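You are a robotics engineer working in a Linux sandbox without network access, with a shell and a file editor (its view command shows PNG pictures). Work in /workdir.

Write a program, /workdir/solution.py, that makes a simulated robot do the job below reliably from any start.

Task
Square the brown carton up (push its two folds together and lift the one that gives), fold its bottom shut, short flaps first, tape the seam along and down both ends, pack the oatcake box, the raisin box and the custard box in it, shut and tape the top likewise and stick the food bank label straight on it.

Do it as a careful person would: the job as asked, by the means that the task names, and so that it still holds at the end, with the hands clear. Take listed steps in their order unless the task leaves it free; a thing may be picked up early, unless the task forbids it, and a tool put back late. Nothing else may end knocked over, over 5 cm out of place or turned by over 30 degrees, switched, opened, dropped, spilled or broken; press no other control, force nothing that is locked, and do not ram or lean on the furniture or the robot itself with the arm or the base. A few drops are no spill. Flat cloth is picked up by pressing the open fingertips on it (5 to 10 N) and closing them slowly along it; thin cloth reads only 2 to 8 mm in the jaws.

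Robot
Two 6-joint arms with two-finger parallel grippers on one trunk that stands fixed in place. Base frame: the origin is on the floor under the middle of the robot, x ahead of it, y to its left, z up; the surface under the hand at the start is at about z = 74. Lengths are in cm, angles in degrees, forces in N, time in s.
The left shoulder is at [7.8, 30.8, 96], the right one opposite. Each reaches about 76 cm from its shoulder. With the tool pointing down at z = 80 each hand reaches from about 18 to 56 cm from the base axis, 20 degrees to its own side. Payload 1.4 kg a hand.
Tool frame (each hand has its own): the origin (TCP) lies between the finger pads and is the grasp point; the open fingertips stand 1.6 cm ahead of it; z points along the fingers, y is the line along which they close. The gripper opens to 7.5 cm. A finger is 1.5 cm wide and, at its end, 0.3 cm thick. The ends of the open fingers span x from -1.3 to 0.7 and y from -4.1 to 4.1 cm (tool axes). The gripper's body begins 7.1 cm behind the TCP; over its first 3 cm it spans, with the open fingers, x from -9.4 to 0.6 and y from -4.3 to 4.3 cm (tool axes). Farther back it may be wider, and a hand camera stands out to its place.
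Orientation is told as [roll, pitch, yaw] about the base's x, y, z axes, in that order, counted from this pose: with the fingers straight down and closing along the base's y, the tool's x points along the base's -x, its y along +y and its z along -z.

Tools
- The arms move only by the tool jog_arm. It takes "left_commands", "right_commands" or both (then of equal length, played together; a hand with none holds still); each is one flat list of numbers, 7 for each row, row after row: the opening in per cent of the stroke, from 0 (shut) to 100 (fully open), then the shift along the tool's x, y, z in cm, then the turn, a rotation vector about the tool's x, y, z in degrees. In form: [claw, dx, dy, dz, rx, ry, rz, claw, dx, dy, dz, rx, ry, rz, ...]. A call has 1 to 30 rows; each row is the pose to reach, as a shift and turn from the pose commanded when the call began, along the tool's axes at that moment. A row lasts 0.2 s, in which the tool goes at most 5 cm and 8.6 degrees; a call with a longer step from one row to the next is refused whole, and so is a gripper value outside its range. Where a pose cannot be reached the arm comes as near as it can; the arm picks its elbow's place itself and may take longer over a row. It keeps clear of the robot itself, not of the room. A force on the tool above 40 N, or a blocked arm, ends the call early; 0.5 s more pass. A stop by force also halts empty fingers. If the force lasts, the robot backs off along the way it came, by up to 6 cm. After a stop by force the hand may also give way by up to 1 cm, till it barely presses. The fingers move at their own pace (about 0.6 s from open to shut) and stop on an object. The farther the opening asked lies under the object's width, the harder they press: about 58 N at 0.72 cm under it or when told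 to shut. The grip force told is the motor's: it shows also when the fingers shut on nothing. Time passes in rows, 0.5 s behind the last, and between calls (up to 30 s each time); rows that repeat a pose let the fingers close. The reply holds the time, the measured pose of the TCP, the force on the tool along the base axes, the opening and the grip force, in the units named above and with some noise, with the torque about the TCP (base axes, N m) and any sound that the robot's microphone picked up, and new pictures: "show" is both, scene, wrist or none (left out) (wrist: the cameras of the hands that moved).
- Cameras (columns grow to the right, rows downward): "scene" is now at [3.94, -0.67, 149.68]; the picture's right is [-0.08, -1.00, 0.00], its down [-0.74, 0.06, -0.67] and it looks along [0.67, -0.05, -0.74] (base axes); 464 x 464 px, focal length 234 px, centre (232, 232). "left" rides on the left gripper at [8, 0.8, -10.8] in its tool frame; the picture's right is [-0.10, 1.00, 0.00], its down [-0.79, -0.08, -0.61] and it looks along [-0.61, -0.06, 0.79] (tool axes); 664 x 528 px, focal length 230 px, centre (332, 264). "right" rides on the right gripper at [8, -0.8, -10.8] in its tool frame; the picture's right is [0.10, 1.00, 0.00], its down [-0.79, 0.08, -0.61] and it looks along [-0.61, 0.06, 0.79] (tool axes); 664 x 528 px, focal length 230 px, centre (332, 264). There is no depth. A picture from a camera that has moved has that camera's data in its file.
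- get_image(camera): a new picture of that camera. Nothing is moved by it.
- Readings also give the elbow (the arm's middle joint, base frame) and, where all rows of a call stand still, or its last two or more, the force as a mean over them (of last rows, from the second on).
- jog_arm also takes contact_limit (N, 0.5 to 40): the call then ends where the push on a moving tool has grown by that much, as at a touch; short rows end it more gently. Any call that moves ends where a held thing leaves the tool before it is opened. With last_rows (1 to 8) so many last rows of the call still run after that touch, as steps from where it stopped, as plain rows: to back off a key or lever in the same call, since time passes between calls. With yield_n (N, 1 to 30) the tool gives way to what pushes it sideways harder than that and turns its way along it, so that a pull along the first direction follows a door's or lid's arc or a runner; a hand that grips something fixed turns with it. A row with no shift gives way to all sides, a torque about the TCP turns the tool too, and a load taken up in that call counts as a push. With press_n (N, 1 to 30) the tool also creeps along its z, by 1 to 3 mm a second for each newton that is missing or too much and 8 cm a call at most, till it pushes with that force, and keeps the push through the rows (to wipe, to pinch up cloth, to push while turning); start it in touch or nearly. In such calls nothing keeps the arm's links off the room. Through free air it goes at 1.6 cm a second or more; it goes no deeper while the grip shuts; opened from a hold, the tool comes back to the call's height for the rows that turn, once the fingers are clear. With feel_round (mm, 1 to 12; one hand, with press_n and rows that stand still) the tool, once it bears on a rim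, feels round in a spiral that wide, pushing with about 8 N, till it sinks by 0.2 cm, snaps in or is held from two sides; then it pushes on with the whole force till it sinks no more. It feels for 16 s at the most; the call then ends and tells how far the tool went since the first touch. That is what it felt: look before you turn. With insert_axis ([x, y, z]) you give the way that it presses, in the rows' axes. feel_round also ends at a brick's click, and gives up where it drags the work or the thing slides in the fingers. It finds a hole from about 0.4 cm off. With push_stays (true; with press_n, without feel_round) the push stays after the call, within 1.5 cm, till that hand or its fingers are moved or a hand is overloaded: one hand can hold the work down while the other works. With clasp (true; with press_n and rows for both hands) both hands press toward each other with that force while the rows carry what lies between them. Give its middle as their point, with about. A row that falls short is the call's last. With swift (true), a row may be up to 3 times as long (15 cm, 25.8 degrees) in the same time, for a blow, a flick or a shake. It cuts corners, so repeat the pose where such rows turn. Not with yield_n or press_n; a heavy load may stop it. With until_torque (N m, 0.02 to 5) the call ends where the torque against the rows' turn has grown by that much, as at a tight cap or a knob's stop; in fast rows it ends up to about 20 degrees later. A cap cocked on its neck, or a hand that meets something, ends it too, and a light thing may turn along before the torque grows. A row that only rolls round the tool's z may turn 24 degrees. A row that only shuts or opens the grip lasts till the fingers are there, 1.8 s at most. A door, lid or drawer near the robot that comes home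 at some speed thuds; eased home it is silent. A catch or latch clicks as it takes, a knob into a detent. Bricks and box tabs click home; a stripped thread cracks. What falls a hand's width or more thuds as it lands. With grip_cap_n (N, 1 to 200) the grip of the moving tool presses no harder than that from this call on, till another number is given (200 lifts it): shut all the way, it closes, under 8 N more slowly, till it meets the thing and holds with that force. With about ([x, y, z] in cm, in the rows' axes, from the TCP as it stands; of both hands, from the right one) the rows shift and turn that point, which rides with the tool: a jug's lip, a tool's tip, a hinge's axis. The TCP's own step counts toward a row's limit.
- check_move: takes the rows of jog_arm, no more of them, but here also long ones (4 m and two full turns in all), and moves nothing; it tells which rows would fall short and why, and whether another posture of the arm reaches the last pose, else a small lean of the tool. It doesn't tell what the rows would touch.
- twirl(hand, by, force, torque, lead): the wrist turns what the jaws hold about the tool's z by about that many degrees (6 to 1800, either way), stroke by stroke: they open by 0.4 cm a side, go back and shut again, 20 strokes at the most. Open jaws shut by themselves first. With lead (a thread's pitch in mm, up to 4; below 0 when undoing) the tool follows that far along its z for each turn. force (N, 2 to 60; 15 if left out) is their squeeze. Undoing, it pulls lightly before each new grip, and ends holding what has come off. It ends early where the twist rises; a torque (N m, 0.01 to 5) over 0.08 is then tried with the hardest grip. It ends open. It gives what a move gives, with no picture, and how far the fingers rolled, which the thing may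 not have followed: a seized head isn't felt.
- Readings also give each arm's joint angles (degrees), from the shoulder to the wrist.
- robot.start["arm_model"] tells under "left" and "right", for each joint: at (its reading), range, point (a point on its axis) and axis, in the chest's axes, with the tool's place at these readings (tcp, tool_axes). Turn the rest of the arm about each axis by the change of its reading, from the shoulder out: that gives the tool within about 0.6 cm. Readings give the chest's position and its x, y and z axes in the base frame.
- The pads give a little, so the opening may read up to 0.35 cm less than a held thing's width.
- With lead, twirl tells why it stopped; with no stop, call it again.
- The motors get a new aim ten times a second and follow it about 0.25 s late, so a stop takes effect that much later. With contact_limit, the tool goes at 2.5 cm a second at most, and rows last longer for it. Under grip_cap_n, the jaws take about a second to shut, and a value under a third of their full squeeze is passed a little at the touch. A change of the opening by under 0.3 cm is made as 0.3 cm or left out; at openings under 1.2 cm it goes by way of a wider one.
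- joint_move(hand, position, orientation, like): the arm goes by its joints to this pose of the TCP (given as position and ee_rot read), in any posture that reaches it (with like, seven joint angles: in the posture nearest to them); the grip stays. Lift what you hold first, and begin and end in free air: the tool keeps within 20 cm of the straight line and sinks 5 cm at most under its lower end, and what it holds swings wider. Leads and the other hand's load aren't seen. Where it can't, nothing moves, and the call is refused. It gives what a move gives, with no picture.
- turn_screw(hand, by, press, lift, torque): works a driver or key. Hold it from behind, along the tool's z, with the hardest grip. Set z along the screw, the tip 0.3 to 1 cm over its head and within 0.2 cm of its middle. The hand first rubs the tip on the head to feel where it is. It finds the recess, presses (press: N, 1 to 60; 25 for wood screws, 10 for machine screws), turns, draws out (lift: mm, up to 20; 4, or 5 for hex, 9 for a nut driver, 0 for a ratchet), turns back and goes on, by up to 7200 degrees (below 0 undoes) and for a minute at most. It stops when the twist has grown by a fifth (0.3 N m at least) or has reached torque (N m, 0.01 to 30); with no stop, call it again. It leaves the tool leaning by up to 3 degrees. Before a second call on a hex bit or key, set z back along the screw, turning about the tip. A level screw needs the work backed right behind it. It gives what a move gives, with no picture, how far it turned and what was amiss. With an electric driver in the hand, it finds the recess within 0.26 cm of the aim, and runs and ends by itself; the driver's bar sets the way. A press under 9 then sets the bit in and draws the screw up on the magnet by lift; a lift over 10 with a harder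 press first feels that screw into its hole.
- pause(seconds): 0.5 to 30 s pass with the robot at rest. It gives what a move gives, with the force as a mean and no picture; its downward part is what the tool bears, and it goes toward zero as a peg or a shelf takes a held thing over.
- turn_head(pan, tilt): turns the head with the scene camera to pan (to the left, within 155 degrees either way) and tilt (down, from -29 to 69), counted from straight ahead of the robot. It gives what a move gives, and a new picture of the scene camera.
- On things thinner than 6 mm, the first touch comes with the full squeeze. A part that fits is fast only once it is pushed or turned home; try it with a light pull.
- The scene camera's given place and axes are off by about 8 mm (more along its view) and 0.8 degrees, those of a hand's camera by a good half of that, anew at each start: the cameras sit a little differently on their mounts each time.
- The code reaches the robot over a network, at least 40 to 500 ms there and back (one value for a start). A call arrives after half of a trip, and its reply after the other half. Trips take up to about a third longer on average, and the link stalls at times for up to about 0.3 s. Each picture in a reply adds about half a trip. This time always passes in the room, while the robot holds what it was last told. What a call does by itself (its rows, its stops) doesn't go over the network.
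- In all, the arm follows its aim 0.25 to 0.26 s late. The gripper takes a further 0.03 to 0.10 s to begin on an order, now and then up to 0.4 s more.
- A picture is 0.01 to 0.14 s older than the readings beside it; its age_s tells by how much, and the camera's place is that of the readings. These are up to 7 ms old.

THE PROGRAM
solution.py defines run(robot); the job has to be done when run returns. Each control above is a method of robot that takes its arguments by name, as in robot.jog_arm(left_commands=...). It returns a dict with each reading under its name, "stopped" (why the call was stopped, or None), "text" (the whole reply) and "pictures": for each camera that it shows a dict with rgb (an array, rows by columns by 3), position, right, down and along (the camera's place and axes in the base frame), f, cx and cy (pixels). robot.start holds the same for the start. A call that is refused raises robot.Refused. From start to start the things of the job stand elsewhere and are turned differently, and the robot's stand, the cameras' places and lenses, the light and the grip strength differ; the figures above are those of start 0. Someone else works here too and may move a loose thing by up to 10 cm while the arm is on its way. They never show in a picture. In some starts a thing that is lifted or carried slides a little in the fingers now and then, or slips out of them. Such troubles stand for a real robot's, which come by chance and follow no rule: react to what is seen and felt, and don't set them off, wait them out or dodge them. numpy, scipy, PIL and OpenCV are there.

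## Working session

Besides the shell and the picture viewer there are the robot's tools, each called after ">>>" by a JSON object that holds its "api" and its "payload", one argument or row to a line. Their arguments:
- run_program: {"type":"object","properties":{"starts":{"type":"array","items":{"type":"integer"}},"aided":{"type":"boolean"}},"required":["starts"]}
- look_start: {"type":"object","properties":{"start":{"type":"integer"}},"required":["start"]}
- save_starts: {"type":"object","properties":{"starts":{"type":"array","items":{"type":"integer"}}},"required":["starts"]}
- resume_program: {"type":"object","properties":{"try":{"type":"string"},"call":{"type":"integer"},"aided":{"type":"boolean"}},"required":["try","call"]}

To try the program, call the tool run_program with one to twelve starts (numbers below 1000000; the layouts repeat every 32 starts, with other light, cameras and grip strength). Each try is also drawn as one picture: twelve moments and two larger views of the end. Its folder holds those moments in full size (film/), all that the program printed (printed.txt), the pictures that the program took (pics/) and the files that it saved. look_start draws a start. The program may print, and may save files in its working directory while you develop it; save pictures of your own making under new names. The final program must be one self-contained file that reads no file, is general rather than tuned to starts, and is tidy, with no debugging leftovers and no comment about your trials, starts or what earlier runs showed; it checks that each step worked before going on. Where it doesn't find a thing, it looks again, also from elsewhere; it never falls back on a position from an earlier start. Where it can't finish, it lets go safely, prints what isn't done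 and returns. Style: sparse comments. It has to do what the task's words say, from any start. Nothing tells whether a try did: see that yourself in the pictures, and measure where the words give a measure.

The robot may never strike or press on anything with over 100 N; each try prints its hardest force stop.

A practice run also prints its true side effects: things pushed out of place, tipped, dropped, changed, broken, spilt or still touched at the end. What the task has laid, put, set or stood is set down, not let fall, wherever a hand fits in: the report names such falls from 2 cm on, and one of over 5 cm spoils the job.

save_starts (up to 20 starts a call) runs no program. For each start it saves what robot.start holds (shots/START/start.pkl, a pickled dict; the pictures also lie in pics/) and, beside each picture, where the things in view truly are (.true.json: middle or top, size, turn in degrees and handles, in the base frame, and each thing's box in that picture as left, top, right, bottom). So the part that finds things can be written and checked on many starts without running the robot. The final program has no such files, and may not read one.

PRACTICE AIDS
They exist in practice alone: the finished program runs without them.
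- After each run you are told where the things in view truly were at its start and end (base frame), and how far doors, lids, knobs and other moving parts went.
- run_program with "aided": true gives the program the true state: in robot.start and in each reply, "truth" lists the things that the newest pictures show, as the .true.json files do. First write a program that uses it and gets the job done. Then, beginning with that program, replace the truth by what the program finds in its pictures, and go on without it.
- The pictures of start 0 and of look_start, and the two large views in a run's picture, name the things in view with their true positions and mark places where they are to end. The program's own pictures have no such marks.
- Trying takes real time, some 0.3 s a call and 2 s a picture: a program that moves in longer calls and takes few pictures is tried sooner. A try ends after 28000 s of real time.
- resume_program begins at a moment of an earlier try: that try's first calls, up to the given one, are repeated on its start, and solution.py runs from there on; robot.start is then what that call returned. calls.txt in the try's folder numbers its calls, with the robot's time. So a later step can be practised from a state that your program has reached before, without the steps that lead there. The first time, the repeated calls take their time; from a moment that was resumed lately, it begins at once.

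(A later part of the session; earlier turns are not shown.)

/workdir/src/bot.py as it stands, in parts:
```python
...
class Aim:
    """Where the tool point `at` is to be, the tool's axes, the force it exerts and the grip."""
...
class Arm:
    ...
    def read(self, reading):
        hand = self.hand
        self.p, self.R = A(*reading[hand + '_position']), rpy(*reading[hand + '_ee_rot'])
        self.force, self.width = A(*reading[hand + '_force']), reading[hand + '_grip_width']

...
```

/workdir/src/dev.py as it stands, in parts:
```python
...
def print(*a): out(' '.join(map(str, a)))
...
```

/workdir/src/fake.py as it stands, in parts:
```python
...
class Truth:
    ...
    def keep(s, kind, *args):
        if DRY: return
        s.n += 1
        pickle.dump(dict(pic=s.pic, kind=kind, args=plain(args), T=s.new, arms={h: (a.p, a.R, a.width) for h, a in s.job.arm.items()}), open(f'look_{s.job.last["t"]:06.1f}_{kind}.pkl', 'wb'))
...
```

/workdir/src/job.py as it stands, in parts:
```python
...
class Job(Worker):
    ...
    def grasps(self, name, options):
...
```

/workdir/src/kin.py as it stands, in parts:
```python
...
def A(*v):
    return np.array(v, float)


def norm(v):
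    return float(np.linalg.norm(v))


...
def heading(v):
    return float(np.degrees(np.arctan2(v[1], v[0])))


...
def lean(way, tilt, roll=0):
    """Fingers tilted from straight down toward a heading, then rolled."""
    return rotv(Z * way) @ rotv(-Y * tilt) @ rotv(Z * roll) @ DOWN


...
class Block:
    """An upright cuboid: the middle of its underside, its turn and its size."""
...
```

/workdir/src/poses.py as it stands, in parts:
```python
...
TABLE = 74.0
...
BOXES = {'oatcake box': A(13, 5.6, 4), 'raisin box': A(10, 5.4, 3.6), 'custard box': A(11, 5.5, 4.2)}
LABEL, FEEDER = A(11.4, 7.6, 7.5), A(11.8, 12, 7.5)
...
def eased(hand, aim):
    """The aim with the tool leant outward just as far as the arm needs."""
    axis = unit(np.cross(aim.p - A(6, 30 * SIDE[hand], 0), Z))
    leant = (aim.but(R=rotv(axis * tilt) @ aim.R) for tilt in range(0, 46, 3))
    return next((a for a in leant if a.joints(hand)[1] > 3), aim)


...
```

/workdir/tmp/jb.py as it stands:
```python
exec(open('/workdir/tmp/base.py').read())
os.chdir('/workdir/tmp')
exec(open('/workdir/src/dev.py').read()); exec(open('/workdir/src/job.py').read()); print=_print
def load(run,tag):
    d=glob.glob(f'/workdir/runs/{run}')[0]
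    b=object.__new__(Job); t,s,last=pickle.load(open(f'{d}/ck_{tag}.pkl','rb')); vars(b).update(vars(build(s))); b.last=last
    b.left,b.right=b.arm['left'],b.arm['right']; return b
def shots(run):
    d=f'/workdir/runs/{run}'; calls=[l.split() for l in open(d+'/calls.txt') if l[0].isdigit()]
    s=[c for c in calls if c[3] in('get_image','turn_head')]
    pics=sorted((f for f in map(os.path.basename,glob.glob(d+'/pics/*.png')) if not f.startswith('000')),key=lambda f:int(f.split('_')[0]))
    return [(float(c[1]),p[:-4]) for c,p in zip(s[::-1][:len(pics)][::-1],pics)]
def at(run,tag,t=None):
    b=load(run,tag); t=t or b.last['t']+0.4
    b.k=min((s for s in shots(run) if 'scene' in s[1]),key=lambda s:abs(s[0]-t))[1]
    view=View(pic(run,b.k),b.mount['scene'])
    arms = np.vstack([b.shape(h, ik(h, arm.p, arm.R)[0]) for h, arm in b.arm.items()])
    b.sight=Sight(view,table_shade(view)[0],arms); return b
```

>>> {"api": "run_program", "payload": {
  "starts": [18,23,31,24,5,39,43,47,54,62,61,33],
  "aided": true
}}

```text
start 18: the program ran to its end; ended at 1212 s after 690 calls; force stops 0; side effects: none; picture: runs/144_start18/film.png
truly, at the start (base frame, cm): brown carton middle [38.9, -15.7, 74.2], turned -97.0 degrees; oatcake box middle [27.0, 14.4, 76.0], turned 83.0 degrees; brown carton inside top [34.4, -15.2, 81.8], turned -97.0 degrees; raisin box middle [38.3, 5.5, 75.8], turned -98.0 degrees; custard box middle [47.0, 7.4, 76.1], turned -91.0 degrees; food bank label middle [59.6, 6.5, 81.5], turned -56.0 degrees; brown carton left wall middle [39.3, -12.2, 74.8], turned to 2.0 degrees (shut 90.0, open 0.0); brown carton left bottom flap middle [30.9, -11.2, 74.8], turned to 0.0 degrees (shut 90.0, open 0.0); brown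 carton front bottom flap middle [30.1, -14.6, 74.2], turned to 0.0 degrees (shut 90.0, open 0.0); brown carton left top flap middle [47.7, -13.2, 74.8], turned to 0.0 degrees (shut 90.0, open 0.0); brown carton back wall middle [37.1, -30.6, 75.1], turned to 178.0 degrees (shut 90.0, open 0.0); brown carton front top flap middle [47.7, -16.7, 74.2], turned to 0.0 degrees (shut 90.0, open 0.0); brown carton back bottom flap middle [28.3, -29.5, 75.1], turned to 0.0 degrees (shut 90.0, open 0.0); brown carton back top flap middle [45.9, -31.6, 75.1], turned to 0.0 degrees (shut 90.0, open 0.0); label feeder middle [61.7, 8.0, 77.7], turned -56.0 degrees; red tape gun middle [41.2, -53.9, 76.9], turned 25.0 degrees
truly, at the end (base frame, cm): brown carton middle [46.6, -1.2, 79.2], turned -89.0 degrees; food bank label middle [40.7, -1.6, 84.6], turned 4.0 degrees; red tape gun middle [41.4, -55.7, 76.9], turned 19.0 degrees
truly, parts that move: brown carton left wall turns from 90 (shut) to 0 (open) degrees: 2 at the start, 2 to 135 on the way, 88.2 at the end; brown carton left bottom flap turns from 90 (shut) to 0 (open) degrees: 0 at the start, 0 to 159.9 on the way, 89.7 at the end; brown carton front bottom flap turns from 90 (shut) to 0 (open) degrees: 0 at the start, -1.9 to 90.5 on the way, 90 at the end; brown carton left top flap turns from 90 (shut) to 0 (open) degrees: 0 at the start, -1.5 to 97.2 on the way, 89.7 at the end; brown carton back wall turns from 90 (shut) to 0 (open) degrees: 178 at the start, 45 to 178 on the way, 91.8 at the end; brown carton front top flap turns from 90 (shut) to 0 (open) degrees: 0 at the start, -0.5 to 90.4 on the way, 90 at the end; brown carton back bottom flap turns from 90 (shut) to 0 (open) degrees: 0 at the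 start, -2.6 to 90.4 on the way, 90 at the end; brown carton back top flap turns from 90 (shut) to 0 (open) degrees: 0 at the start, -1.6 to 90.3 on the way, 89.6 at the end
END stow 1208.8

start 23: the program ran to its end; ended at 1590 s after 891 calls; force stops 0; side effects: none; picture: runs/144_start23/film.png
truly, at the start (base frame, cm): brown carton middle [42.5, -16.5, 74.2], turned -97.0 degrees; oatcake box middle [31.3, 14.0, 76.0], turned -79.0 degrees; brown carton inside top [38.1, -16.0, 81.8], turned -97.0 degrees; raisin box middle [41.6, 14.0, 75.8], turned 64.0 degrees; custard box middle [54.3, 5.9, 76.1], turned -113.0 degrees; food bank label middle [67.9, -2.6, 81.5], turned -98.0 degrees; brown carton left bottom flap middle [34.5, -12.0, 74.8], turned to 0.0 degrees (shut 90.0, open 0.0); brown carton front bottom flap middle [33.7, -15.5, 74.2], turned to 0.0 degrees (shut 90.0, open 0.0); brown carton back bottom flap middle [31.9, -30.4, 75.1], turned to 0.0 degrees (shut 90.0, open 0.0); brown carton left wall middle [42.9, -13.0, 74.8], turned to 2.0 degrees (shut 90.0, open 0.0); brown carton back wall middle [40.8, -31.4, 75.1], turned to 178.0 degrees (shut 90.0, open 0.0); brown carton left top flap middle [51.4, -14.0, 74.8], turned to 0.0 degrees (shut 90.0, open 0.0); brown carton front top flap middle [51.3, -17.6, 74.2], turned to 0.0 degrees (shut 90.0, open 0.0); brown carton back top flap middle [49.6, -32.4, 75.1], turned to 0.0 degrees (shut 90.0, open 0.0)
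truly, at the end (base frame, cm): brown carton middle [47.3, -0.6, 79.2], turned -91.0 degrees; food bank label middle [42.0, -0.2, 84.5], turned -177.0 degrees; red tape gun middle [51.8, -53.5, 76.9], turned 25.0 degrees
truly, parts that move: brown carton left bottom flap turns from 90 (shut) to 0 (open) degrees: 0 at the start, 0 to 160.6 on the way, 89.7 at the end; brown carton front bottom flap turns from 90 (shut) to 0 (open) degrees: 0 at the start, -2.6 to 90.5 on the way, 90 at the end; brown carton back bottom flap turns from 90 (shut) to 0 (open) degrees: 0 at the start, -9.9 to 90.6 on the way, 90 at the end; brown carton left wall turns from 90 (shut) to 0 (open) degrees: 2 at the start, 2 to 135 on the way, 87.6 at the end; brown carton back wall turns from 90 (shut) to 0 (open) degrees: 178 at the start, 45 to 178 on the way, 92.4 at the end; brown carton left top flap turns from 90 (shut) to 0 (open) degrees: 0 at the start, 0 to 96.8 on the way, 89.7 at the end; brown carton front top flap turns from 90 (shut) to 0 (open) degrees: 0 at the start, -3.2 to 90.3 on the way, 89.7 at the end; brown carton back top flap turns from 90 (shut) to 0 (open) degrees: 0 at the start, -6 to 90.4 on the way, 90 at the end
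  ! t56 stopped in row 5 (left hand): the held thing left the tool; the commanded pose is now the measured one
clear_table: an arm was stopped on its way
clear_table: the custard box has moved
  ! t466 heard: thud
  ! t466 stopped in row 19 (right hand): the held thing left the tool; the commanded pose is now the measured one
tape_end: an arm was stopped on its way
  ! t564 right hand out of reach, approached as far as the arm can: row 1 (row 1: the arm can't take that pose from this posture; short by 0.0 cm and 4.0 degrees)
  ! t812 right hand out of reach, approached as far as the arm can: row 1 (row 1: the arm can't take that pose from this posture; short by 0.0 cm and 4.0 degrees)
tape_end: the tape does not cover the seam and the end
  ! t1305 right hand out of reach, approached as far as the arm can: row 1 (row 1: the arm can't take that pose from this posture; short by 0.0 cm and 3.0 degrees)
  ! t1504 stopped in row 6 (left hand): the held thing left the tool; the commanded pose is now the measured one
END stow 1586.5

start 31: the program ran to its end; ended at 1364 s after 775 calls; force stops 1, the hardest at 40 N; side effects: none; picture: runs/144_start31/film.png
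truly, at the start (base frame, cm): brown carton middle [48.5, -24.5, 74.2], turned -79.0 degrees; oatcake box middle [45.3, -1.9, 76.0], turned -84.0 degrees; brown carton inside top [44.1, -25.3, 81.8], turned -79.0 degrees; raisin box middle [58.4, 13.8, 75.8], turned 69.0 degrees; custard box middle [56.3, -2.8, 76.1], turned 168.0 degrees; food bank label middle [70.1, -15.0, 81.5], turned -87.0 degrees; brown carton left bottom flap middle [39.5, -22.6, 74.8], turned to 0.0 degrees (shut 90.0, open 0.0); brown carton front bottom flap middle [39.8, -26.1, 74.2], turned to 0.0 degrees (shut 90.0, open 0.0); brown carton left wall middle [47.9, -21.0, 74.8], turned to 2.0 degrees (shut 90.0, open 0.0); brown carton back bottom flap middle [42.6, -40.9, 75.1], turned to 0.0 degrees (shut 90.0, open 0.0); brown carton back wall middle [51.3, -39.2, 75.1], turned to 178.0 degrees (shut 90.0, open 0.0); brown carton left top flap middle [56.2, -19.4, 74.8], turned to 0.0 degrees (shut 90.0, open 0.0); brown carton front top flap middle [57.2, -22.8, 74.2], turned to 0.0 degrees (shut 90.0, open 0.0); brown carton back top flap middle [60.0, -37.5, 75.1], turned to 0.0 degrees (shut 90.0, open 0.0); label feeder middle [72.7, -14.8, 77.7], turned -87.0 degrees
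truly, at the end (base frame, cm): brown carton middle [49.9, -1.0, 79.2], turned -92.0 degrees; food bank label middle [45.2, -2.9, 84.5], turned 0.0 degrees
truly, parts that move: brown carton left bottom flap turns from 90 (shut) to 0 (open) degrees: 0 at the start, 0 to 162.6 on the way, 89.7 at the end; brown carton front bottom flap turns from 90 (shut) to 0 (open) degrees: 0 at the start, -3.9 to 90.5 on the way, 90 at the end; brown carton left wall turns from 90 (shut) to 0 (open) degrees: 2 at the start, 2 to 135 on the way, 87.4 at the end; brown carton back bottom flap turns from 90 (shut) to 0 (open) degrees: 0 at the start, -9.5 to 90.5 on the way, 90 at the end; brown carton back wall turns from 90 (shut) to 0 (open) degrees: 178 at the start, 45 to 178 on the way, 92.6 at the end; brown carton left top flap turns from 90 (shut) to 0 (open) degrees: 0 at the start, 0 to 96.9 on the way, 89.7 at the end; brown carton front top flap turns from 90 (shut) to 0 (open) degrees: 0 at the start, -1.8 to 90.3 on the way, 89.9 at the end; brown carton back top flap turns from 90 (shut) to 0 (open) degrees: 0 at the start, -6.4 to 90.3 on the way, 90 at the end
  ! t760 the left forearm leant on something, up to 5 N
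  ! t765 the left forearm leant on something, up to 4 N
  ! t902 stopped in row 7 (right hand): the force on the tool passed its limit at 40 N (the readings are from after the stop); the commanded pose is now the measured one
fold_long: an arm was stopped
  ! t1278 stopped in row 5 (right hand): the held thing left the tool; the commanded pose is now the measured one
END stow 1357.5

start 24: the program ran to its end; ended at 1191 s after 711 calls; force stops 0; side effects: none; picture: runs/144_start24/film.png
truly, at the start (base frame, cm): brown carton middle [45.4, -11.4, 74.2], turned -92.0 degrees; oatcake box middle [39.7, 21.1, 76.0], turned 104.0 degrees; brown carton inside top [40.9, -11.2, 81.8], turned -92.0 degrees; raisin box middle [51.6, 23.8, 75.8], turned -35.0 degrees; custard box middle [49.5, 10.4, 76.1], turned 95.0 degrees; food bank label middle [64.8, 5.9, 81.5], turned -73.0 degrees; brown carton left bottom flap middle [37.0, -7.5, 74.8], turned to 0.0 degrees (shut 90.0, open 0.0); brown carton front bottom flap middle [36.5, -11.0, 74.2], turned to 0.0 degrees (shut 90.0, open 0.0); brown carton back bottom flap middle [35.9, -26.0, 75.1], turned to 0.0 degrees (shut 90.0, open 0.0); brown carton left wall middle [45.5, -7.9, 74.8], turned to 2.0 degrees (shut 90.0, open 0.0); brown carton back wall middle [44.8, -26.3, 75.1], turned to 178.0 degrees (shut 90.0, open 0.0); brown carton left top flap middle [54.0, -8.2, 74.8], turned to 0.0 degrees (shut 90.0, open 0.0); brown carton front top flap middle [54.3, -11.7, 74.2], turned to 0.0 degrees (shut 90.0, open 0.0); brown carton back top flap middle [53.7, -26.7, 75.1], turned to 0.0 degrees (shut 90.0, open 0.0); label feeder middle [67.3, 6.7, 77.7], turned -73.0 degrees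; red tape gun middle [48.8, -49.0, 76.9], turned 20.0 degrees
truly, at the end (base frame, cm): brown carton middle [47.0, -0.5, 79.2], turned -87.0 degrees; food bank label middle [42.6, -2.7, 84.5], turned 5.0 degrees; red tape gun middle [50.5, -50.5, 76.9], turned 33.0 degrees
truly, parts that move: brown carton left bottom flap turns from 90 (shut) to 0 (open) degrees: 0 at the start, 0 to 160.3 on the way, 89.7 at the end; brown carton front bottom flap turns from 90 (shut) to 0 (open) degrees: 0 at the start, -2.5 to 90.5 on the way, 90 at the end; brown carton back bottom flap turns from 90 (shut) to 0 (open) degrees: 0 at the start, -9.3 to 90.6 on the way, 90 at the end; brown carton left wall turns from 90 (shut) to 0 (open) degrees: 2 at the start, 2 to 135 on the way, 88 at the end; brown carton back wall turns from 90 (shut) to 0 (open) degrees: 178 at the start, 45 to 178 on the way, 92 at the end; brown carton left top flap turns from 90 (shut) to 0 (open) degrees: 0 at the start, 0 to 96.7 on the way, 89.8 at the end; brown carton front top flap turns from 90 (shut) to 0 (open) degrees: 0 at the start, -1.4 to 90.3 on the way, 90.1 at the end; brown carton back top flap turns from 90 (shut) to 0 (open) degrees: 0 at the start, -5.1 to 90.4 on the way, 90 at the end
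  ! t540 right hand out of reach, approached as far as the arm can: row 1 (row 1: the arm can't take that pose from this posture; short by 0.0 cm and 3.0 degrees)
END stow 1187.4

start 5: the program ran to its end; ended at 1171 s after 686 calls; force stops 0; side effects: none; picture: runs/144_start5/film.png
truly, at the start (base frame, cm): brown carton middle [47.4, -6.6, 74.2], turned -93.0 degrees; oatcake box middle [38.2, 20.4, 76.0], turned -72.0 degrees; brown carton inside top [42.9, -6.4, 81.8], turned -93.0 degrees; raisin box middle [48.5, 13.3, 75.8], turned -81.0 degrees; custard box middle [50.9, 29.0, 76.1], turned -107.0 degrees; food bank label middle [61.1, 10.3, 81.5], turned -124.0 degrees; brown carton back bottom flap middle [37.7, -21.1, 75.1], turned to 0.0 degrees (shut 90.0, open 0.0); brown carton front bottom flap middle [38.5, -6.1, 74.2], turned to 0.0 degrees (shut 90.0, open 0.0); brown carton left bottom flap middle [39.1, -2.6, 74.8], turned to 0.0 degrees (shut 90.0, open 0.0); brown carton back wall middle [46.6, -21.6, 75.1], turned to 178.0 degrees (shut 90.0, open 0.0); brown carton left wall middle [47.6, -3.1, 74.8], turned to 2.0 degrees (shut 90.0, open 0.0); label feeder middle [63.3, 8.8, 77.7], turned -124.0 degrees; brown carton back top flap middle [55.5, -22.0, 75.1], turned to 0.0 degrees (shut 90.0, open 0.0); brown carton front top flap middle [56.3, -7.1, 74.2], turned to 0.0 degrees (shut 90.0, open 0.0); brown carton left top flap middle [56.1, -3.5, 74.8], turned to 0.0 degrees (shut 90.0, open 0.0)
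truly, at the end (base frame, cm): brown carton middle [47.4, 0.0, 79.2], turned -84.0 degrees; food bank label middle [41.8, -0.1, 84.8], turned -173.0 degrees
truly, parts that move: brown carton back bottom flap turns from 90 (shut) to 0 (open) degrees: 0 at the start, -0.9 to 90.4 on the way, 89.8 at the end; brown carton front bottom flap turns from 90 (shut) to 0 (open) degrees: 0 at the start, -1.8 to 90.5 on the way, 89.8 at the end; brown carton left bottom flap turns from 90 (shut) to 0 (open) degrees: 0 at the start, 0 to 159.8 on the way, 89.7 at the end; brown carton back wall turns from 90 (shut) to 0 (open) degrees: 178 at the start, 45 to 178 on the way, 91.3 at the end; brown carton left wall turns from 90 (shut) to 0 (open) degrees: 2 at the start, 2 to 135 on the way, 88.7 at the end; brown carton back top flap turns from 90 (shut) to 0 (open) degrees: 0 at the start, -0.7 to 90.3 on the way, 88.2 at the end; brown carton front top flap turns from 90 (shut) to 0 (open) degrees: 0 at the start, -1.5 to 90.3 on the way, 90.1 at the end; brown carton left top flap turns from 90 (shut) to 0 (open) degrees: 0 at the start, 0 to 97.1 on the way, 89.7 at the end
clear_table: the oatcake box has moved
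END stow 1167.4

start 39: the program ran to its end; ended at 1242 s after 674 calls; force stops 0; side effects: none; picture: runs/144_start39/film.png
truly, at the start (base frame, cm): brown carton middle [43.9, -6.9, 74.2], turned -69.0 degrees; oatcake box middle [40.2, 14.3, 76.0], turned -96.0 degrees; brown carton inside top [39.8, -8.5, 81.8], turned -69.0 degrees; raisin box middle [49.7, 12.5, 75.8], turned -80.0 degrees; custard box middle [57.1, 25.8, 76.1], turned -90.0 degrees; food bank label middle [71.8, 12.7, 81.5], turned -94.0 degrees; brown carton left bottom flap middle [34.7, -6.6, 74.8], turned to 0.0 degrees (shut 90.0, open 0.0); brown carton front bottom flap middle [35.6, -10.0, 74.2], turned to 0.0 degrees (shut 90.0, open 0.0); brown carton left wall middle [42.7, -3.6, 74.8], turned to 2.0 degrees (shut 90.0, open 0.0); brown carton back bottom flap middle [40.9, -24.1, 75.1], turned to 0.0 degrees (shut 90.0, open 0.0); brown carton left top flap middle [50.6, -0.6, 74.8], turned to 0.0 degrees (shut 90.0, open 0.0); brown carton back wall middle [49.2, -20.9, 75.1], turned to 178.0 degrees (shut 90.0, open 0.0); brown carton front top flap middle [52.2, -3.8, 74.2], turned to 0.0 degrees (shut 90.0, open 0.0); brown carton back top flap middle [57.5, -17.8, 75.1], turned to 0.0 degrees (shut 90.0, open 0.0)
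truly, at the end (base frame, cm): food bank label middle [44.3, 0.7, 84.5], turned -177.0 degrees
truly, parts that move: brown carton left bottom flap turns from 90 (shut) to 0 (open) degrees: 0 at the start, 0 to 159.1 on the way, 89.7 at the end; brown carton front bottom flap turns from 90 (shut) to 0 (open) degrees: 0 at the start, -2.5 to 90.5 on the way, 90 at the end; brown carton left wall turns from 90 (shut) to 0 (open) degrees: 2 at the start, 2 to 135 on the way, 87.4 at the end; brown carton back bottom flap turns from 90 (shut) to 0 (open) degrees: 0 at the start, -9.3 to 90.5 on the way, 90 at the end; brown carton left top flap turns from 90 (shut) to 0 (open) degrees: 0 at the start, 0 to 96.7 on the way, 90 at the end; brown carton back wall turns from 90 (shut) to 0 (open) degrees: 178 at the start, 45 to 178 on the way, 92.6 at the end; brown carton front top flap turns from 90 (shut) to 0 (open) degrees: 0 at the start, -1.6 to 90.4 on the way, 90.3 at the end; brown carton back top flap turns from 90 (shut) to 0 (open) degrees: 0 at the start, -8 to 90.3 on the way, 90.1 at the end
END stow 1237.9

start 43: the program ran to its end; ended at 1475 s after 687 calls; force stops 0; side effects: none; picture: runs/144_start43/film.png
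truly, at the start (base frame, cm): brown carton middle [45.6, -14.8, 74.2], turned -91.0 degrees; oatcake box middle [36.1, 19.6, 76.0], turned -100.0 degrees; brown carton inside top [41.1, -14.7, 81.8], turned -91.0 degrees; raisin box middle [49.0, 6.6, 75.8], turned 25.0 degrees; custard box middle [47.8, 21.0, 76.1], turned -47.0 degrees; food bank label middle [70.5, 0.0, 81.5], turned -110.0 degrees; brown carton left bottom flap middle [37.1, -11.1, 74.8], turned to 0.0 degrees (shut 90.0, open 0.0); brown carton front bottom flap middle [36.7, -14.6, 74.2], turned to 0.0 degrees (shut 90.0, open 0.0); brown carton left wall middle [45.6, -11.3, 74.8], turned to 2.0 degrees (shut 90.0, open 0.0); brown carton back bottom flap middle [36.4, -29.6, 75.1], turned to 0.0 degrees (shut 90.0, open 0.0); brown carton back wall middle [45.3, -29.8, 75.1], turned to 178.0 degrees (shut 90.0, open 0.0); brown carton left top flap middle [54.1, -11.4, 74.8], turned to 0.0 degrees (shut 90.0, open 0.0); brown carton front top flap middle [54.4, -14.9, 74.2], turned to 0.0 degrees (shut 90.0, open 0.0); brown carton back top flap middle [54.2, -29.9, 75.1], turned to 0.0 degrees (shut 90.0, open 0.0)
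truly, at the end (base frame, cm): food bank label middle [42.2, -0.8, 84.5], turned -173.0 degrees; red tape gun middle [48.7, -52.5, 76.9], turned 10.0 degrees
truly, parts that move: brown carton left bottom flap turns from 90 (shut) to 0 (open) degrees: 0 at the start, 0 to 159.6 on the way, 89.7 at the end; brown carton front bottom flap turns from 90 (shut) to 0 (open) degrees: 0 at the start, -2.1 to 90.8 on the way, 90 at the end; brown carton left wall turns from 90 (shut) to 0 (open) degrees: 2 at the start, 2 to 135 on the way, 89.9 at the end; brown carton back bottom flap turns from 90 (shut) to 0 (open) degrees: 0 at the start, -3.1 to 90.7 on the way, 90 at the end; brown carton back wall turns from 90 (shut) to 0 (open) degrees: 178 at the start, 45 to 178 on the way, 90.1 at the end; brown carton left top flap turns from 90 (shut) to 0 (open) degrees: 0 at the start, -1.4 to 96.9 on the way, 89.7 at the end; brown carton front top flap turns from 90 (shut) to 0 (open) degrees: 0 at the start, -1.4 to 90.3 on the way, 90 at the end; brown carton back top flap turns from 90 (shut) to 0 (open) degrees: 0 at the start, -2.6 to 90.3 on the way, 89.7 at the end
END stow 1468.9

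start 47: the program ran to its end; ended at 1294 s after 688 calls; force stops 0; side effects: none; picture: runs/144_start47/film.png
truly, at the start (base frame, cm): brown carton middle [48.8, -5.4, 74.2], turned -80.0 degrees; oatcake box middle [42.2, 23.3, 76.0], turned 94.0 degrees; brown carton inside top [44.4, -6.2, 81.8], turned -80.0 degrees; raisin box middle [56.1, 13.5, 75.8], turned -126.0 degrees; custard box middle [60.1, 26.1, 76.1], turned -169.0 degrees; food bank label middle [76.7, 13.3, 81.5], turned -120.0 degrees; brown carton left bottom flap middle [39.8, -3.4, 74.8], turned to 0.0 degrees (shut 90.0, open 0.0); brown carton left wall middle [48.2, -1.9, 74.8], turned to 2.0 degrees (shut 90.0, open 0.0); brown carton front bottom flap middle [40.0, -6.9, 74.2], turned to 0.0 degrees (shut 90.0, open 0.0); brown carton left top flap middle [56.5, -0.4, 74.8], turned to 0.0 degrees (shut 90.0, open 0.0); brown carton back bottom flap middle [42.7, -21.7, 75.1], turned to 0.0 degrees (shut 90.0, open 0.0); brown carton front top flap middle [57.5, -3.8, 74.2], turned to 0.0 degrees (shut 90.0, open 0.0); brown carton back wall middle [51.4, -20.1, 75.1], turned to 178.0 degrees (shut 90.0, open 0.0)
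truly, at the end (base frame, cm): food bank label middle [43.4, -0.1, 84.6], turned -171.0 degrees
truly, parts that move: brown carton left bottom flap turns from 90 (shut) to 0 (open) degrees: 0 at the start, 0 to 158.9 on the way, 89.7 at the end; brown carton left wall turns from 90 (shut) to 0 (open) degrees: 2 at the start, 2 to 135 on the way, 87.9 at the end; brown carton front bottom flap turns from 90 (shut) to 0 (open) degrees: 0 at the start, -1.5 to 90.5 on the way, 90 at the end; brown carton left top flap turns from 90 (shut) to 0 (open) degrees: 0 at the start, 0 to 96.8 on the way, 89.7 at the end; brown carton back bottom flap turns from 90 (shut) to 0 (open) degrees: 0 at the start, -1.6 to 90.4 on the way, 90 at the end; brown carton front top flap turns from 90 (shut) to 0 (open) degrees: 0 at the start, -1 to 90.3 on the way, 90 at the end; brown carton back wall turns from 90 (shut) to 0 (open) degrees: 178 at the start, 45 to 178 on the way, 92.1 at the end; brown carton back top flap turns from 90 (shut) to 0 (open) degrees: 0 at the start, -0.4 to 90.3 on the way, 89.6 at the end
stand_up: the carton has moved
stand_up: the carton has moved
tape_end: the tape gun has moved
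END stow 1289.7

start 54: the program ran to its end; ended at 1741 s after 983 calls; force stops 0; side effects: none; picture: runs/144_start54/film.png
truly, at the start (base frame, cm): brown carton middle [47.8, -13.4, 74.2], turned -80.0 degrees; oatcake box middle [30.9, 8.1, 76.0], turned -90.0 degrees; brown carton inside top [43.4, -14.2, 81.8], turned -80.0 degrees; raisin box middle [39.5, 11.1, 75.8], turned -74.0 degrees; custard box middle [50.5, 16.2, 76.1], turned 100.0 degrees; food bank label middle [60.3, 7.9, 81.5], turned -98.0 degrees; brown carton front bottom flap middle [39.1, -14.9, 74.2], turned to 0.0 degrees (shut 90.0, open 0.0); brown carton left bottom flap middle [38.9, -11.4, 74.8], turned to 0.0 degrees (shut 90.0, open 0.0); brown carton back bottom flap middle [41.7, -29.7, 75.1], turned to 0.0 degrees (shut 90.0, open 0.0); brown carton left wall middle [47.2, -9.9, 74.8], turned to 2.0 degrees (shut 90.0, open 0.0); brown carton back wall middle [50.4, -28.2, 75.1], turned to 178.0 degrees (shut 90.0, open 0.0); brown carton left top flap middle [55.6, -8.5, 74.8], turned to 0.0 degrees (shut 90.0, open 0.0); brown carton front top flap middle [56.6, -11.9, 74.2], turned to 0.0 degrees (shut 90.0, open 0.0); brown carton back top flap middle [59.2, -26.6, 75.1], turned to 0.0 degrees (shut 90.0, open 0.0); red tape gun middle [48.8, -49.7, 76.9], turned 3.0 degrees; label feeder middle [62.9, 7.6, 77.7], turned -98.0 degrees
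truly, at the end (base frame, cm): brown carton middle [46.7, -0.1, 79.2], turned -87.0 degrees; food bank label middle [40.7, -1.4, 84.5], turned -175.0 degrees; red tape gun middle [47.8, -48.4, 76.9], turned 5.0 degrees
truly, parts that move: brown carton front bottom flap turns from 90 (shut) to 0 (open) degrees: 0 at the start, -2.8 to 90.4 on the way, 90 at the end; brown carton left bottom flap turns from 90 (shut) to 0 (open) degrees: 0 at the start, 0 to 158.2 on the way, 89.7 at the end; brown carton back bottom flap turns from 90 (shut) to 0 (open) degrees: 0 at the start, -7.6 to 90.5 on the way, 90 at the end; brown carton left wall turns from 90 (shut) to 0 (open) degrees: 2 at the start, 2 to 135 on the way, 88 at the end; brown carton back wall turns from 90 (shut) to 0 (open) degrees: 178 at the start, 45 to 178 on the way, 92 at the end; brown carton left top flap turns from 90 (shut) to 0 (open) degrees: 0 at the start, -0.5 to 97.2 on the way, 89.9 at the end; brown carton front top flap turns from 90 (shut) to 0 (open) degrees: 0 at the start, -1.1 to 90.3 on the way, 90.2 at the end; brown carton back top flap turns from 90 (shut) to 0 (open) degrees: 0 at the start, -6 to 90.4 on the way, 90.2 at the end
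fold_long: a flap does not follow the finger
fold_long: a long flap still stands
END stow 1737.2

start 62: the program ran to its end; ended at 89 s after 54 calls; force stops 0; side effects: none; picture: runs/144_start62/film.png
truly, at the start (base frame, cm): brown carton middle [52.0, -12.5, 74.2], turned -90.0 degrees; oatcake box middle [40.5, 19.0, 76.0], turned -124.0 degrees; brown carton inside top [47.5, -12.5, 81.8], turned -90.0 degrees; raisin box middle [53.2, 8.1, 75.8], turned -132.0 degrees; custard box middle [68.5, 13.4, 76.1], turned 50.0 degrees; food bank label middle [74.0, 0.0, 81.5], turned -90.0 degrees; brown carton front bottom flap middle [43.1, -12.5, 74.2], turned to 0.0 degrees (shut 90.0, open 0.0); brown carton back bottom flap middle [43.1, -27.5, 75.1], turned to 0.0 degrees (shut 90.0, open 0.0); brown carton left bottom flap middle [43.5, -9.0, 74.8], turned to 0.0 degrees (shut 90.0, open 0.0); brown carton back wall middle [52.0, -27.5, 75.1], turned to 178.0 degrees (shut 90.0, open 0.0); brown carton left wall middle [52.0, -9.0, 74.8], turned to 2.0 degrees (shut 90.0, open 0.0); brown carton front top flap middle [60.9, -12.5, 74.2], turned to 0.0 degrees (shut 90.0, open 0.0); brown carton left top flap middle [60.5, -9.0, 74.8], turned to 0.0 degrees (shut 90.0, open 0.0); brown carton back top flap middle [60.9, -27.5, 75.1], turned to 0.0 degrees (shut 90.0, open 0.0); red tape gun middle [58.4, -49.6, 76.9], turned 10.0 degrees
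truly, at the end (base frame, cm): brown carton middle [52.0, -12.5, 74.2], turned -90.0 degrees; raisin box middle [45.9, 44.0, 75.8], turned -90.0 degrees; custard box middle [71.7, 11.5, 76.1], turned 47.0 degrees; brown carton right bottom flap middle [43.5, -31.0, 74.4], turned to -0.0 degrees (shut 90.0, open 0.0); brown carton back bottom flap middle [43.1, -27.5, 75.1], turned to 0.0 degrees (shut 90.0, open 0.0)
truly, parts that move: brown carton front bottom flap turns from 90 (shut) to 0 (open) degrees: 0 at the start, 0 to 0 on the way, 0 at the end; brown carton back bottom flap turns from 90 (shut) to 0 (open) degrees: 0 at the start, 0 to 0 on the way, 0 at the end; brown carton left bottom flap turns from 90 (shut) to 0 (open) degrees: 0 at the start, 0 to 0 on the way, 0 at the end; brown carton back wall turns from 90 (shut) to 0 (open) degrees: 178 at the start, 178 to 178 on the way, 178 at the end; brown carton left wall turns from 90 (shut) to 0 (open) degrees: 2 at the start, 2 to 2 on the way, 2 at the end; brown carton front top flap turns from 90 (shut) to 0 (open) degrees: 0 at the start, 0 to 0 on the way, 0 at the end; brown carton left top flap turns from 90 (shut) to 0 (open) degrees: 0 at the start, 0 to 0 on the way, 0 at the end; brown carton back top flap turns from 90 (shut) to 0 (open) degrees: 0 at the start, 0 to 0 on the way, 0 at the end
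clear_table: missed the custard box
clear_table: no way to move the boxes aside
clear_table: no way to move the boxes aside
clear_table: no way to move the boxes aside
TROUBLE clear no way to move the boxes aside 84.0
END clear 84.0

start 61: the program ran to its end; ended at 1358 s after 767 calls; force stops 0; side effects: none; picture: runs/144_start61/film.png
truly, at the start (base frame, cm): oatcake box middle [30.9, 18.7, 76.0], turned 97.0 degrees; brown carton inside top [40.5, -1.6, 81.8], turned -99.0 degrees; raisin box middle [41.6, 17.9, 75.8], turned -70.0 degrees; custard box middle [52.7, 25.6, 76.1], turned 123.0 degrees; food bank label middle [66.4, 20.7, 81.5], turned -111.0 degrees; brown carton front bottom flap middle [36.2, -0.9, 74.2], turned to 0.0 degrees (shut 90.0, open 0.0); brown carton left bottom flap middle [37.1, 2.5, 74.8], turned to 0.0 degrees (shut 90.0, open 0.0); brown carton back bottom flap middle [33.7, -15.7, 75.1], turned to 0.0 degrees (shut 90.0, open 0.0); brown carton left wall middle [45.5, 1.1, 74.8], turned to 2.0 degrees (shut 90.0, open 0.0); brown carton back wall middle [42.5, -17.2, 75.1], turned to 178.0 degrees (shut 90.0, open 0.0); brown carton front top flap middle [53.7, -3.8, 74.2], turned to 0.0 degrees (shut 90.0, open 0.0); brown carton left top flap middle [53.9, -0.3, 74.8], turned to 0.0 degrees (shut 90.0, open 0.0); brown carton back top flap middle [51.2, -18.6, 75.1], turned to 0.0 degrees (shut 90.0, open 0.0); label feeder middle [68.8, 19.7, 77.7], turned -111.0 degrees; red tape gun middle [45.9, -41.5, 76.9], turned 28.0 degrees
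truly, at the end (base frame, cm): food bank label middle [42.3, 0.0, 84.5], turned -175.0 degrees; red tape gun middle [45.9, -41.0, 76.9], turned 30.0 degrees
truly, parts that move: brown carton front bottom flap turns from 90 (shut) to 0 (open) degrees: 0 at the start, -2.2 to 90.6 on the way, 90 at the end; brown carton left bottom flap turns from 90 (shut) to 0 (open) degrees: 0 at the start, 0 to 157.7 on the way, 89.7 at the end; brown carton back bottom flap turns from 90 (shut) to 0 (open) degrees: 0 at the start, -10.7 to 90.7 on the way, 90 at the end; brown carton left wall turns from 90 (shut) to 0 (open) degrees: 2 at the start, 2 to 135 on the way, 89.2 at the end; brown carton back wall turns from 90 (shut) to 0 (open) degrees: 178 at the start, 45 to 178 on the way, 90.8 at the end; brown carton front top flap turns from 90 (shut) to 0 (open) degrees: 0 at the start, -1.6 to 90.4 on the way, 89.6 at the end; brown carton left top flap turns from 90 (shut) to 0 (open) degrees: 0 at the start, 0 to 96.7 on the way, 89.7 at the end; brown carton back top flap turns from 90 (shut) to 0 (open) degrees: 0 at the start, -9.4 to 90.3 on the way, 90 at the end
END stow 1354.4

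start 33: the program ran to its end; ended at 1266 s after 730 calls; force stops 0; side effects: none; picture: runs/144_start33/film.png
truly, at the start (base frame, cm): brown carton middle [52.0, -22.5, 74.2], turned -90.0 degrees; oatcake box middle [39.8, 3.3, 76.0], turned 114.0 degrees; brown carton inside top [47.5, -22.5, 81.8], turned -90.0 degrees; raisin box middle [51.0, 0.0, 75.8], turned -94.0 degrees; custard box middle [62.3, -0.7, 76.1], turned -52.0 degrees; food bank label middle [74.0, -10.0, 81.5], turned -90.0 degrees; brown carton front bottom flap middle [43.1, -22.5, 74.2], turned to 0.0 degrees (shut 90.0, open 0.0); brown carton left bottom flap middle [43.5, -19.0, 74.8], turned to 0.0 degrees (shut 90.0, open 0.0); brown carton back bottom flap middle [43.1, -37.5, 75.1], turned to 0.0 degrees (shut 90.0, open 0.0); brown carton left wall middle [52.0, -19.0, 74.8], turned to 2.0 degrees (shut 90.0, open 0.0); brown carton back wall middle [52.0, -37.5, 75.1], turned to 178.0 degrees (shut 90.0, open 0.0); brown carton left top flap middle [60.5, -19.0, 74.8], turned to 0.0 degrees (shut 90.0, open 0.0); brown carton front top flap middle [60.9, -22.5, 74.2], turned to 0.0 degrees (shut 90.0, open 0.0); brown carton back top flap middle [60.9, -37.5, 75.1], turned to 0.0 degrees (shut 90.0, open 0.0)
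truly, at the end (base frame, cm): brown carton middle [49.5, -0.7, 79.2], turned -91.0 degrees; food bank label middle [43.6, -0.4, 84.5], turned 0.0 degrees
truly, parts that move: brown carton front bottom flap turns from 90 (shut) to 0 (open) degrees: 0 at the start, -1.6 to 90.6 on the way, 90 at the end; brown carton left bottom flap turns from 90 (shut) to 0 (open) degrees: 0 at the start, 0 to 161.4 on the way, 89.7 at the end; brown carton back bottom flap turns from 90 (shut) to 0 (open) degrees: 0 at the start, -4 to 90.5 on the way, 90 at the end; brown carton left wall turns from 90 (shut) to 0 (open) degrees: 2 at the start, 2 to 135 on the way, 88.7 at the end; brown carton back wall turns from 90 (shut) to 0 (open) degrees: 178 at the start, 45 to 178 on the way, 91.3 at the end; brown carton left top flap turns from 90 (shut) to 0 (open) degrees: 0 at the start, 0 to 96.7 on the way, 90 at the end; brown carton front top flap turns from 90 (shut) to 0 (open) degrees: 0 at the start, -1.4 to 90.3 on the way, 90.3 at the end; brown carton back top flap turns from 90 (shut) to 0 (open) degrees: 0 at the start, -3 to 90.3 on the way, 90.2 at the end
  ! t1258 right hand out of reach, approached as far as the arm can: row 1 (row 1: the arm can't take that pose from this posture; short by 0.0 cm and 3.0 degrees)
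END stow 1262.5
```

```bash
cd /workdir; python3 tmp/drift.py 144 | awk '{print}' | cut -c1-19,28-135,145- | sort -k13 | awk '/start23|start24|start5 |^[0-9]+ |^\[/' ; python3 tmp/drift.py 144 | grep -oE "true \[.*\] t-r" | tr -d 'true[]' | awk '{m=0; for(i=1;i<=5;i++){v=$i<0?-$i:$i; if(i!=3&&v>m)m=v}; printf "%s ", m}'; echo; grep -h "^\[done" runs/144_start*/full.txt | cut -c1-110
```

```text
[ 0.34  0.34  0.41 .67] [ 0.47  0.42  0.59  0.58  0.91]
[-0.19  0.44] [-0.3
144_start5  t368    off  2.7 read [-0.2 -0.5 -0.2 -0.1  0.3] true [-0.3  0.1 -0.3 -0.5 -0.3] t-r [-0.1  0.6 -0.1 -0.4 -0.6] [ 900
144_start24 t340    off -2.1 read [-0.6 -0.5 -1.3 -1.2 -1.7] true [-0.1 -0.1 -0.5 -0.5 -0.5] t-r [ 0.5  0.4  0.8  0.7  1.2] [ 800
144_start5  t1021   off  5.2 read [-0.2 -0.6  0.5  0.1  1.6] true [-0.1 -0.3  0.4 -0.0  1.1] t-r [ 0.1  0.3 -0.1 -0.1 -0.5] [ 11.00
144_start5  t520    off  4.3 read [-0.1 -0.7  0.3  0.1  1.1] true [-0.3 -0.5 -0.2 -0.4  0.2] t-r [-0.2  0.2 -0.5 -0.5 -0.9] [ 900
144_start5  t870    off  4.4 read [-0.3 -0.6  0.2  0.2  0.7] true [-0.6 -0.5 -0.3 -0.4 -0.2] t-r [-0.3  0.1 -0.5 -0.6 -0.9] [ 900
144_start23 t605    off -2.3 read [-0.7 -0.3 -1.0 -1.0 -1.7] true [-0.7 -0.6 -0.8 -0.9 -1.1] t-r [ 0.0 -0.3  0.2  0.1  0.6] [ 800
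144_start23 t1424   off -2.3 read [-0.7 -0.4 -1.1 -1.2 -1.7] true [ 0.0  0.4 -0.0  0.3  0.1] t-r [ 0.7  0.8  1.1  1.5  1.8] [ 800
144_start24 t1015   off -1.9 read [-0.8 -0.5 -1.0 -0.9 -1.3] true [ 0.1  0.2 -0.1 -0.1  0.1] t-r [ 0.9  0.7  0.9  0.8  1.4] [ 800
45 [-0.46 -0.48 -0. -0.79 -0.12 -0.14 -0.02 -0.11 -0.12 -0.03] [ 0.17  0.18  0.56  0.52  1.04  0.43  0.46  0.40  0.34  0.51  2.
144_start24 t496    off -2.3 read [-0.7 -0.5 -0.9 -0.9 -1.7] true [ 0.4  0.3  0.3  0.2  0.2] t-r [ 1.1  0.8  1.2  1.1  1.9] [ 800
144_start24 t859    off -2.0 read [-0.7 -0.4 -1.1 -1.2 -1.5] true [ 0.4  0.4  0.0 -0.1  0.2] t-r [ 1.1  0.8  1.1  1.1  1.7] [ 800
144_start23 t765    off -2.5 read [-0.5  0.1 -1.2 -1.2 -1.9] true [ 0.4  0.4 -0.3 -0.3 -0.6] t-r [ 0.9  0.3  0.9  0.9  1.3] [ 800
144_start23 t1259   off -2.8 read [-0.4 -0.3 -1.4 -1.4 -1.9] true [ 0.8  1.2  0.4  0.2  0.3] t-r [ 1.2  1.5  1.8  1.6  2.2] [ 800
144_start23 t1159   off -3.6 read [-0.6 -0.4 -1.5 -1.8 -2.3] true [ 1.5  1.5  1.0  0.4  0.6] t-r [ 2.1  1.9  2.5  2.2  2.9] [ 800
0.4 0.5 0.6 0.7 1.1 0.6 1.5 1.2 0.4 0.5 0.4 0.4 0.2 0.5 0.5 0.4 0.6 0.4 0.5 0.7 1.4 0.7 0.4 0.5 0.7 0.4 0.5 0.5 0.5 0.5 0.5 0.6 0.3 0.5 0.5 0.6 1.1 0.9 0.6 1.2 1 0.2 0.3 0.4 0.2 
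[done t1180] foo[40.7, -1.6, 84.8] y4 t0 1.86 [2.1 -0.1 10.8] 4.34 
[done t1542] foo[42.0, -0.3, 84.6] y-177 t0 -0.36 [2.6 0.6 10.8] 3.40 
[done t1160] foo[42.6, -2.7, 84.6] y5 t0 3.36 [3.6 -1.5 10.8] 4.36 
[done t1313] foo[45.2, -2.9, 84.5] y0 t0 -0.36 [3.3 -1.8 10.8] -0.12 
[done t1218] foo[43.6, -0.4, 84.5] y0 t0 0.36 [2.  0.3 10.8] -0.40 
[done t1193] foo[44.2, 0.7, 84.5] y-177 t0 3.00 [2.7 1.6 10.8] 4.00 
[done t1417] foo[42.2, -0.8, 84.6] y-173 t0 6.00 [2.8 0.4 10.8] 5.24 
[done t1244] foo[43.4, -0.1, 84.6] y-171 t0 6.78 [2.3 0.7 10.8] 9.30 
[done t1124] foo[41.8, -0.1, 84.8] y-173 t3 6.36 [2.4 1. 10.8] 6.88 
[done t1692] foo[40.7, -1.4, 84.6] y-175 t0 4.08 [1.7 -0.4 10.8] 5.32 
[done t1309] foo[42.3, 0.0, 84.6] y-175 t3 1.86 [2.1 1.4 10.8] 5.62 
```

```bash
cd /workdir; grep -vE "align" runs/144_start62/full.txt | cut -c1-170 | sed -n '8,24p'; sed -n 56,87p src/poses.py; python3 tmp/lays.py 2>/dev/null | head -3
```

```text
[survey t29] rai[53.2 8.1]42 cus[68.5 13.3]52 gun[49.5 -53.3]11 fee[75.4 0. ]0 oat[36.8 41.5]89 
[carton t29] [52. -20.2] 0.80 h1.3 a1 fit0.99 
[unmoved t36] cus[68.5, 13.4, 76.1] y50 t0 [-0.1 0.3] -1.00 Le[-0. -0.4 0.6] lw=2
[box t47] cus[71.7, 11.5, 76.1] y47 t0 0.00 Le[1.2 0.2 1.8] lw=2
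clear_table: missed the custard box
[survey t58] rai[53.3 8.1]42 cus[71.6 11.3]51 gun[49.6 -53.2]11 fee[75.3 -0.1]1 oat[36.7 41.5]89 
[carton t58] [52. -20.2] 0.70 h1.3 a1 fit0.99 
[unmoved t66] rai[53.2, 8.1, 75.8] y-132 t0 [-0.2 0.2] 7.50 Le[-0.1 0.  0.1] lw=2
[box t71] rai[53.2, 8.1, 75.8] y-132 t0 5.35 Le[0. -0.  0.1] lw=2
[survey t84] cus[71.7 11.5]51 gun[49.6 -52.9]10 fee[75.3 0.1]1 oat[37. 41.5]89 rai[46. 44.2]88 
[carton t84] [52.1 -20. ] 0.80 h1.3 a1 fit0.99 
clear_table: no way to move the boxes aside
[survey t84] cus[71.7 11.5]51 gun[49.6 -52.9]10 fee[75.2 0.1]2 oat[37. 41.5]89 rai[45.9 44.2]88 
[carton t84] [52.1 -20.1] 0.70 h1.3 a1 fit1.00 
clear_table: no way to move the boxes aside
[survey t84] cus[71.6 11.5]51 gun[49.6 -52.9]10 fee[75.3 0.1]1 oat[37. 41.5]89 rai[45.9 44.2]87 
[carton t84] [52.1 -20. ] 0.80 h1.3 a1 fit0.99 
def box_aim(box, grasp, up=0, grip=None):
    """grasp: how far the jaws sit from the middle, and their pitch, side lean and turn on the box."""
    shift, pitch, side, turn = grasp
    W = box.W @ rotv(Z * turn)
    R = W @ rpy(side, pitch, 0)
    tcp = W @ A(shift, -side / 60, box.size[2] - 0.4 - abs(side) / 40)
    return Aim(box.at(z=up), R, -R.T @ tcp, grip=grip)


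def pack_grasps(name):
    return [(*HOLDS[name], 0, turn) for turn in (0, 180)]


def pack_way(carton, size, count):
    """The jaws' way down between the standing flaps, for the first, second or third box."""
    z = size[2] + 0.3
    if count == 2:
        return [eased('left', Aim(carton.at(-3.2, -3.3, z + up), carton.W @ DOWN, TCP)) for up in (20, 15, 11, 6.5, 3.7)]
    x, tilt = ((-3.3, 11), (3.6, -13))[count]
    way = [(0, 1.5, 25, 0), (0, 1.5, 15, 0), (0, 1.5, 9.2, 0), (0.8, -1.1, 9.2, 0), (1, -1.2, 7.2, 2), (1, -2.2, z + 1.8, 10), (1, -2.3, z + 0.4, 10)]
    return [eased('left', Aim(carton.at(x * k, y, h), carton.W @ rotv(Y * tilt * k) @ lean(-90, pitch), TCP)) for k, y, h, pitch in way]


def off_body(hand, aims, margin):
    """The first of the aims that keeps so far from the robot's base plate, or else the last."""
    def gap(aim):
        q = aim.joints(hand)[0]
        return off_plate(balls(hand, q + give(hand, q, aim.p, aim.f), (aim.grip or 0) * 0.075))

    return next((aim for aim in aims if gap(aim) > margin), aims[-1])
```

```bash
cd /workdir; cat > tmp/far.py <<'E'
exec(open('/workdir/tmp/jb.py').read())
import json
b=load('144_start62','begin')
for s in range(32):
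    T={}
    for f in glob.glob(f'/workdir/shots/{s}/pics/*.true.json'):
        d=json.load(open(f)); d=d if isinstance(d,list) else d.get('things',d)
        for t in d: T[t['name']]=t
    b.things={n:Block((*T[n]['centre'][:2],TABLE),T[n]['yaw'],BOXES[n]) for n in BOXES if n in T}
    if 'food bank label' in T:
        L=T['food bank label']; lab=Block((*L['centre'][:2],TABLE),L['yaw']+90,LABEL); b.things['feeder']=Block(lab.at(1.4),lab.yaw,(14.2,12,7.6))
    for n in BOXES:
        if n not in b.things: continue
        box=b.things[n]; keep=b.things; b.things={k:v for k,v in keep.items() if k in (n,'feeder')}
        d=norm(box.foot[:2]-A(7.8,30.8))
        if d>54:
            options = [(shift, pitch, side, turn) for turn in (0, 180) for shift in (0, 2, -2) for pitch in range(-50, 51, 10) for side in (0, 8, -8, 16, -16, 24, -24)]
            g=b.grasps(n,options)
            a=eased('left',Aim(box.at(z=box.size[2]),lean(heading(box.foot[:2]-A(7.8,30.8)),0),grip=0))
            print(s,n[:3],box.foot[:2],round(d,1),g[:2],'top lean',round(np.degrees(np.arccos(-a.R[2,2]))))
        b.things=keep
E
python3 tmp/far.py; grep -n -A4 "^def lean" src/kin.py
```

```text
0 cus [52.3 -1.1] 54.8 [(0, -30, 0, 180), (-2, -20, 0, 180)] top lean 21
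1 cus [62.3 -0.7] 62.9 [(0, -50, 0, 0), (-2, -40, 0, 0)] top lean 39
4 cus [63.1  7.4] 60.0 [(0, -40, 0, 0), (0, -50, 0, 0)] top lean 33
10 cus [62.6 16.8] 56.6 [(0, -30, -8, 0), (0, -30, 0, 0)] top lean 27
14 cus [58.5  7.7] 55.7 [(0, -30, 0, 180), (-2, -20, 0, 180)] top lean 24
16 cus [62.5 21.2] 55.5 [(0, -30, 0, 180), (0, -40, 0, 180)] top lean 24
20 cus [62.6 20.6] 55.7 [(0, -30, 0, 0), (0, -40, 0, 0)] top lean 24
26 cus [62.2 10.8] 58.0 [(0, -40, 0, 180), (-2, -30, 0, 180)] top lean 27
30 cus [68.5 13.4] 63.1 [(2, 10, 24, 180), (2, 20, 24, 180)] top lean 39
31 cus [56.3 -2.8] 59.0 [(0, -40, 0, 180), (-2, -30, 0, 180)] top lean 30
63:def lean(way, tilt, roll=0):
64-    """Fingers tilted from straight down toward a heading, then rolled."""
65-    return rotv(Z * way) @ rotv(-Y * tilt) @ rotv(Z * roll) @ DOWN
66-
67-
```

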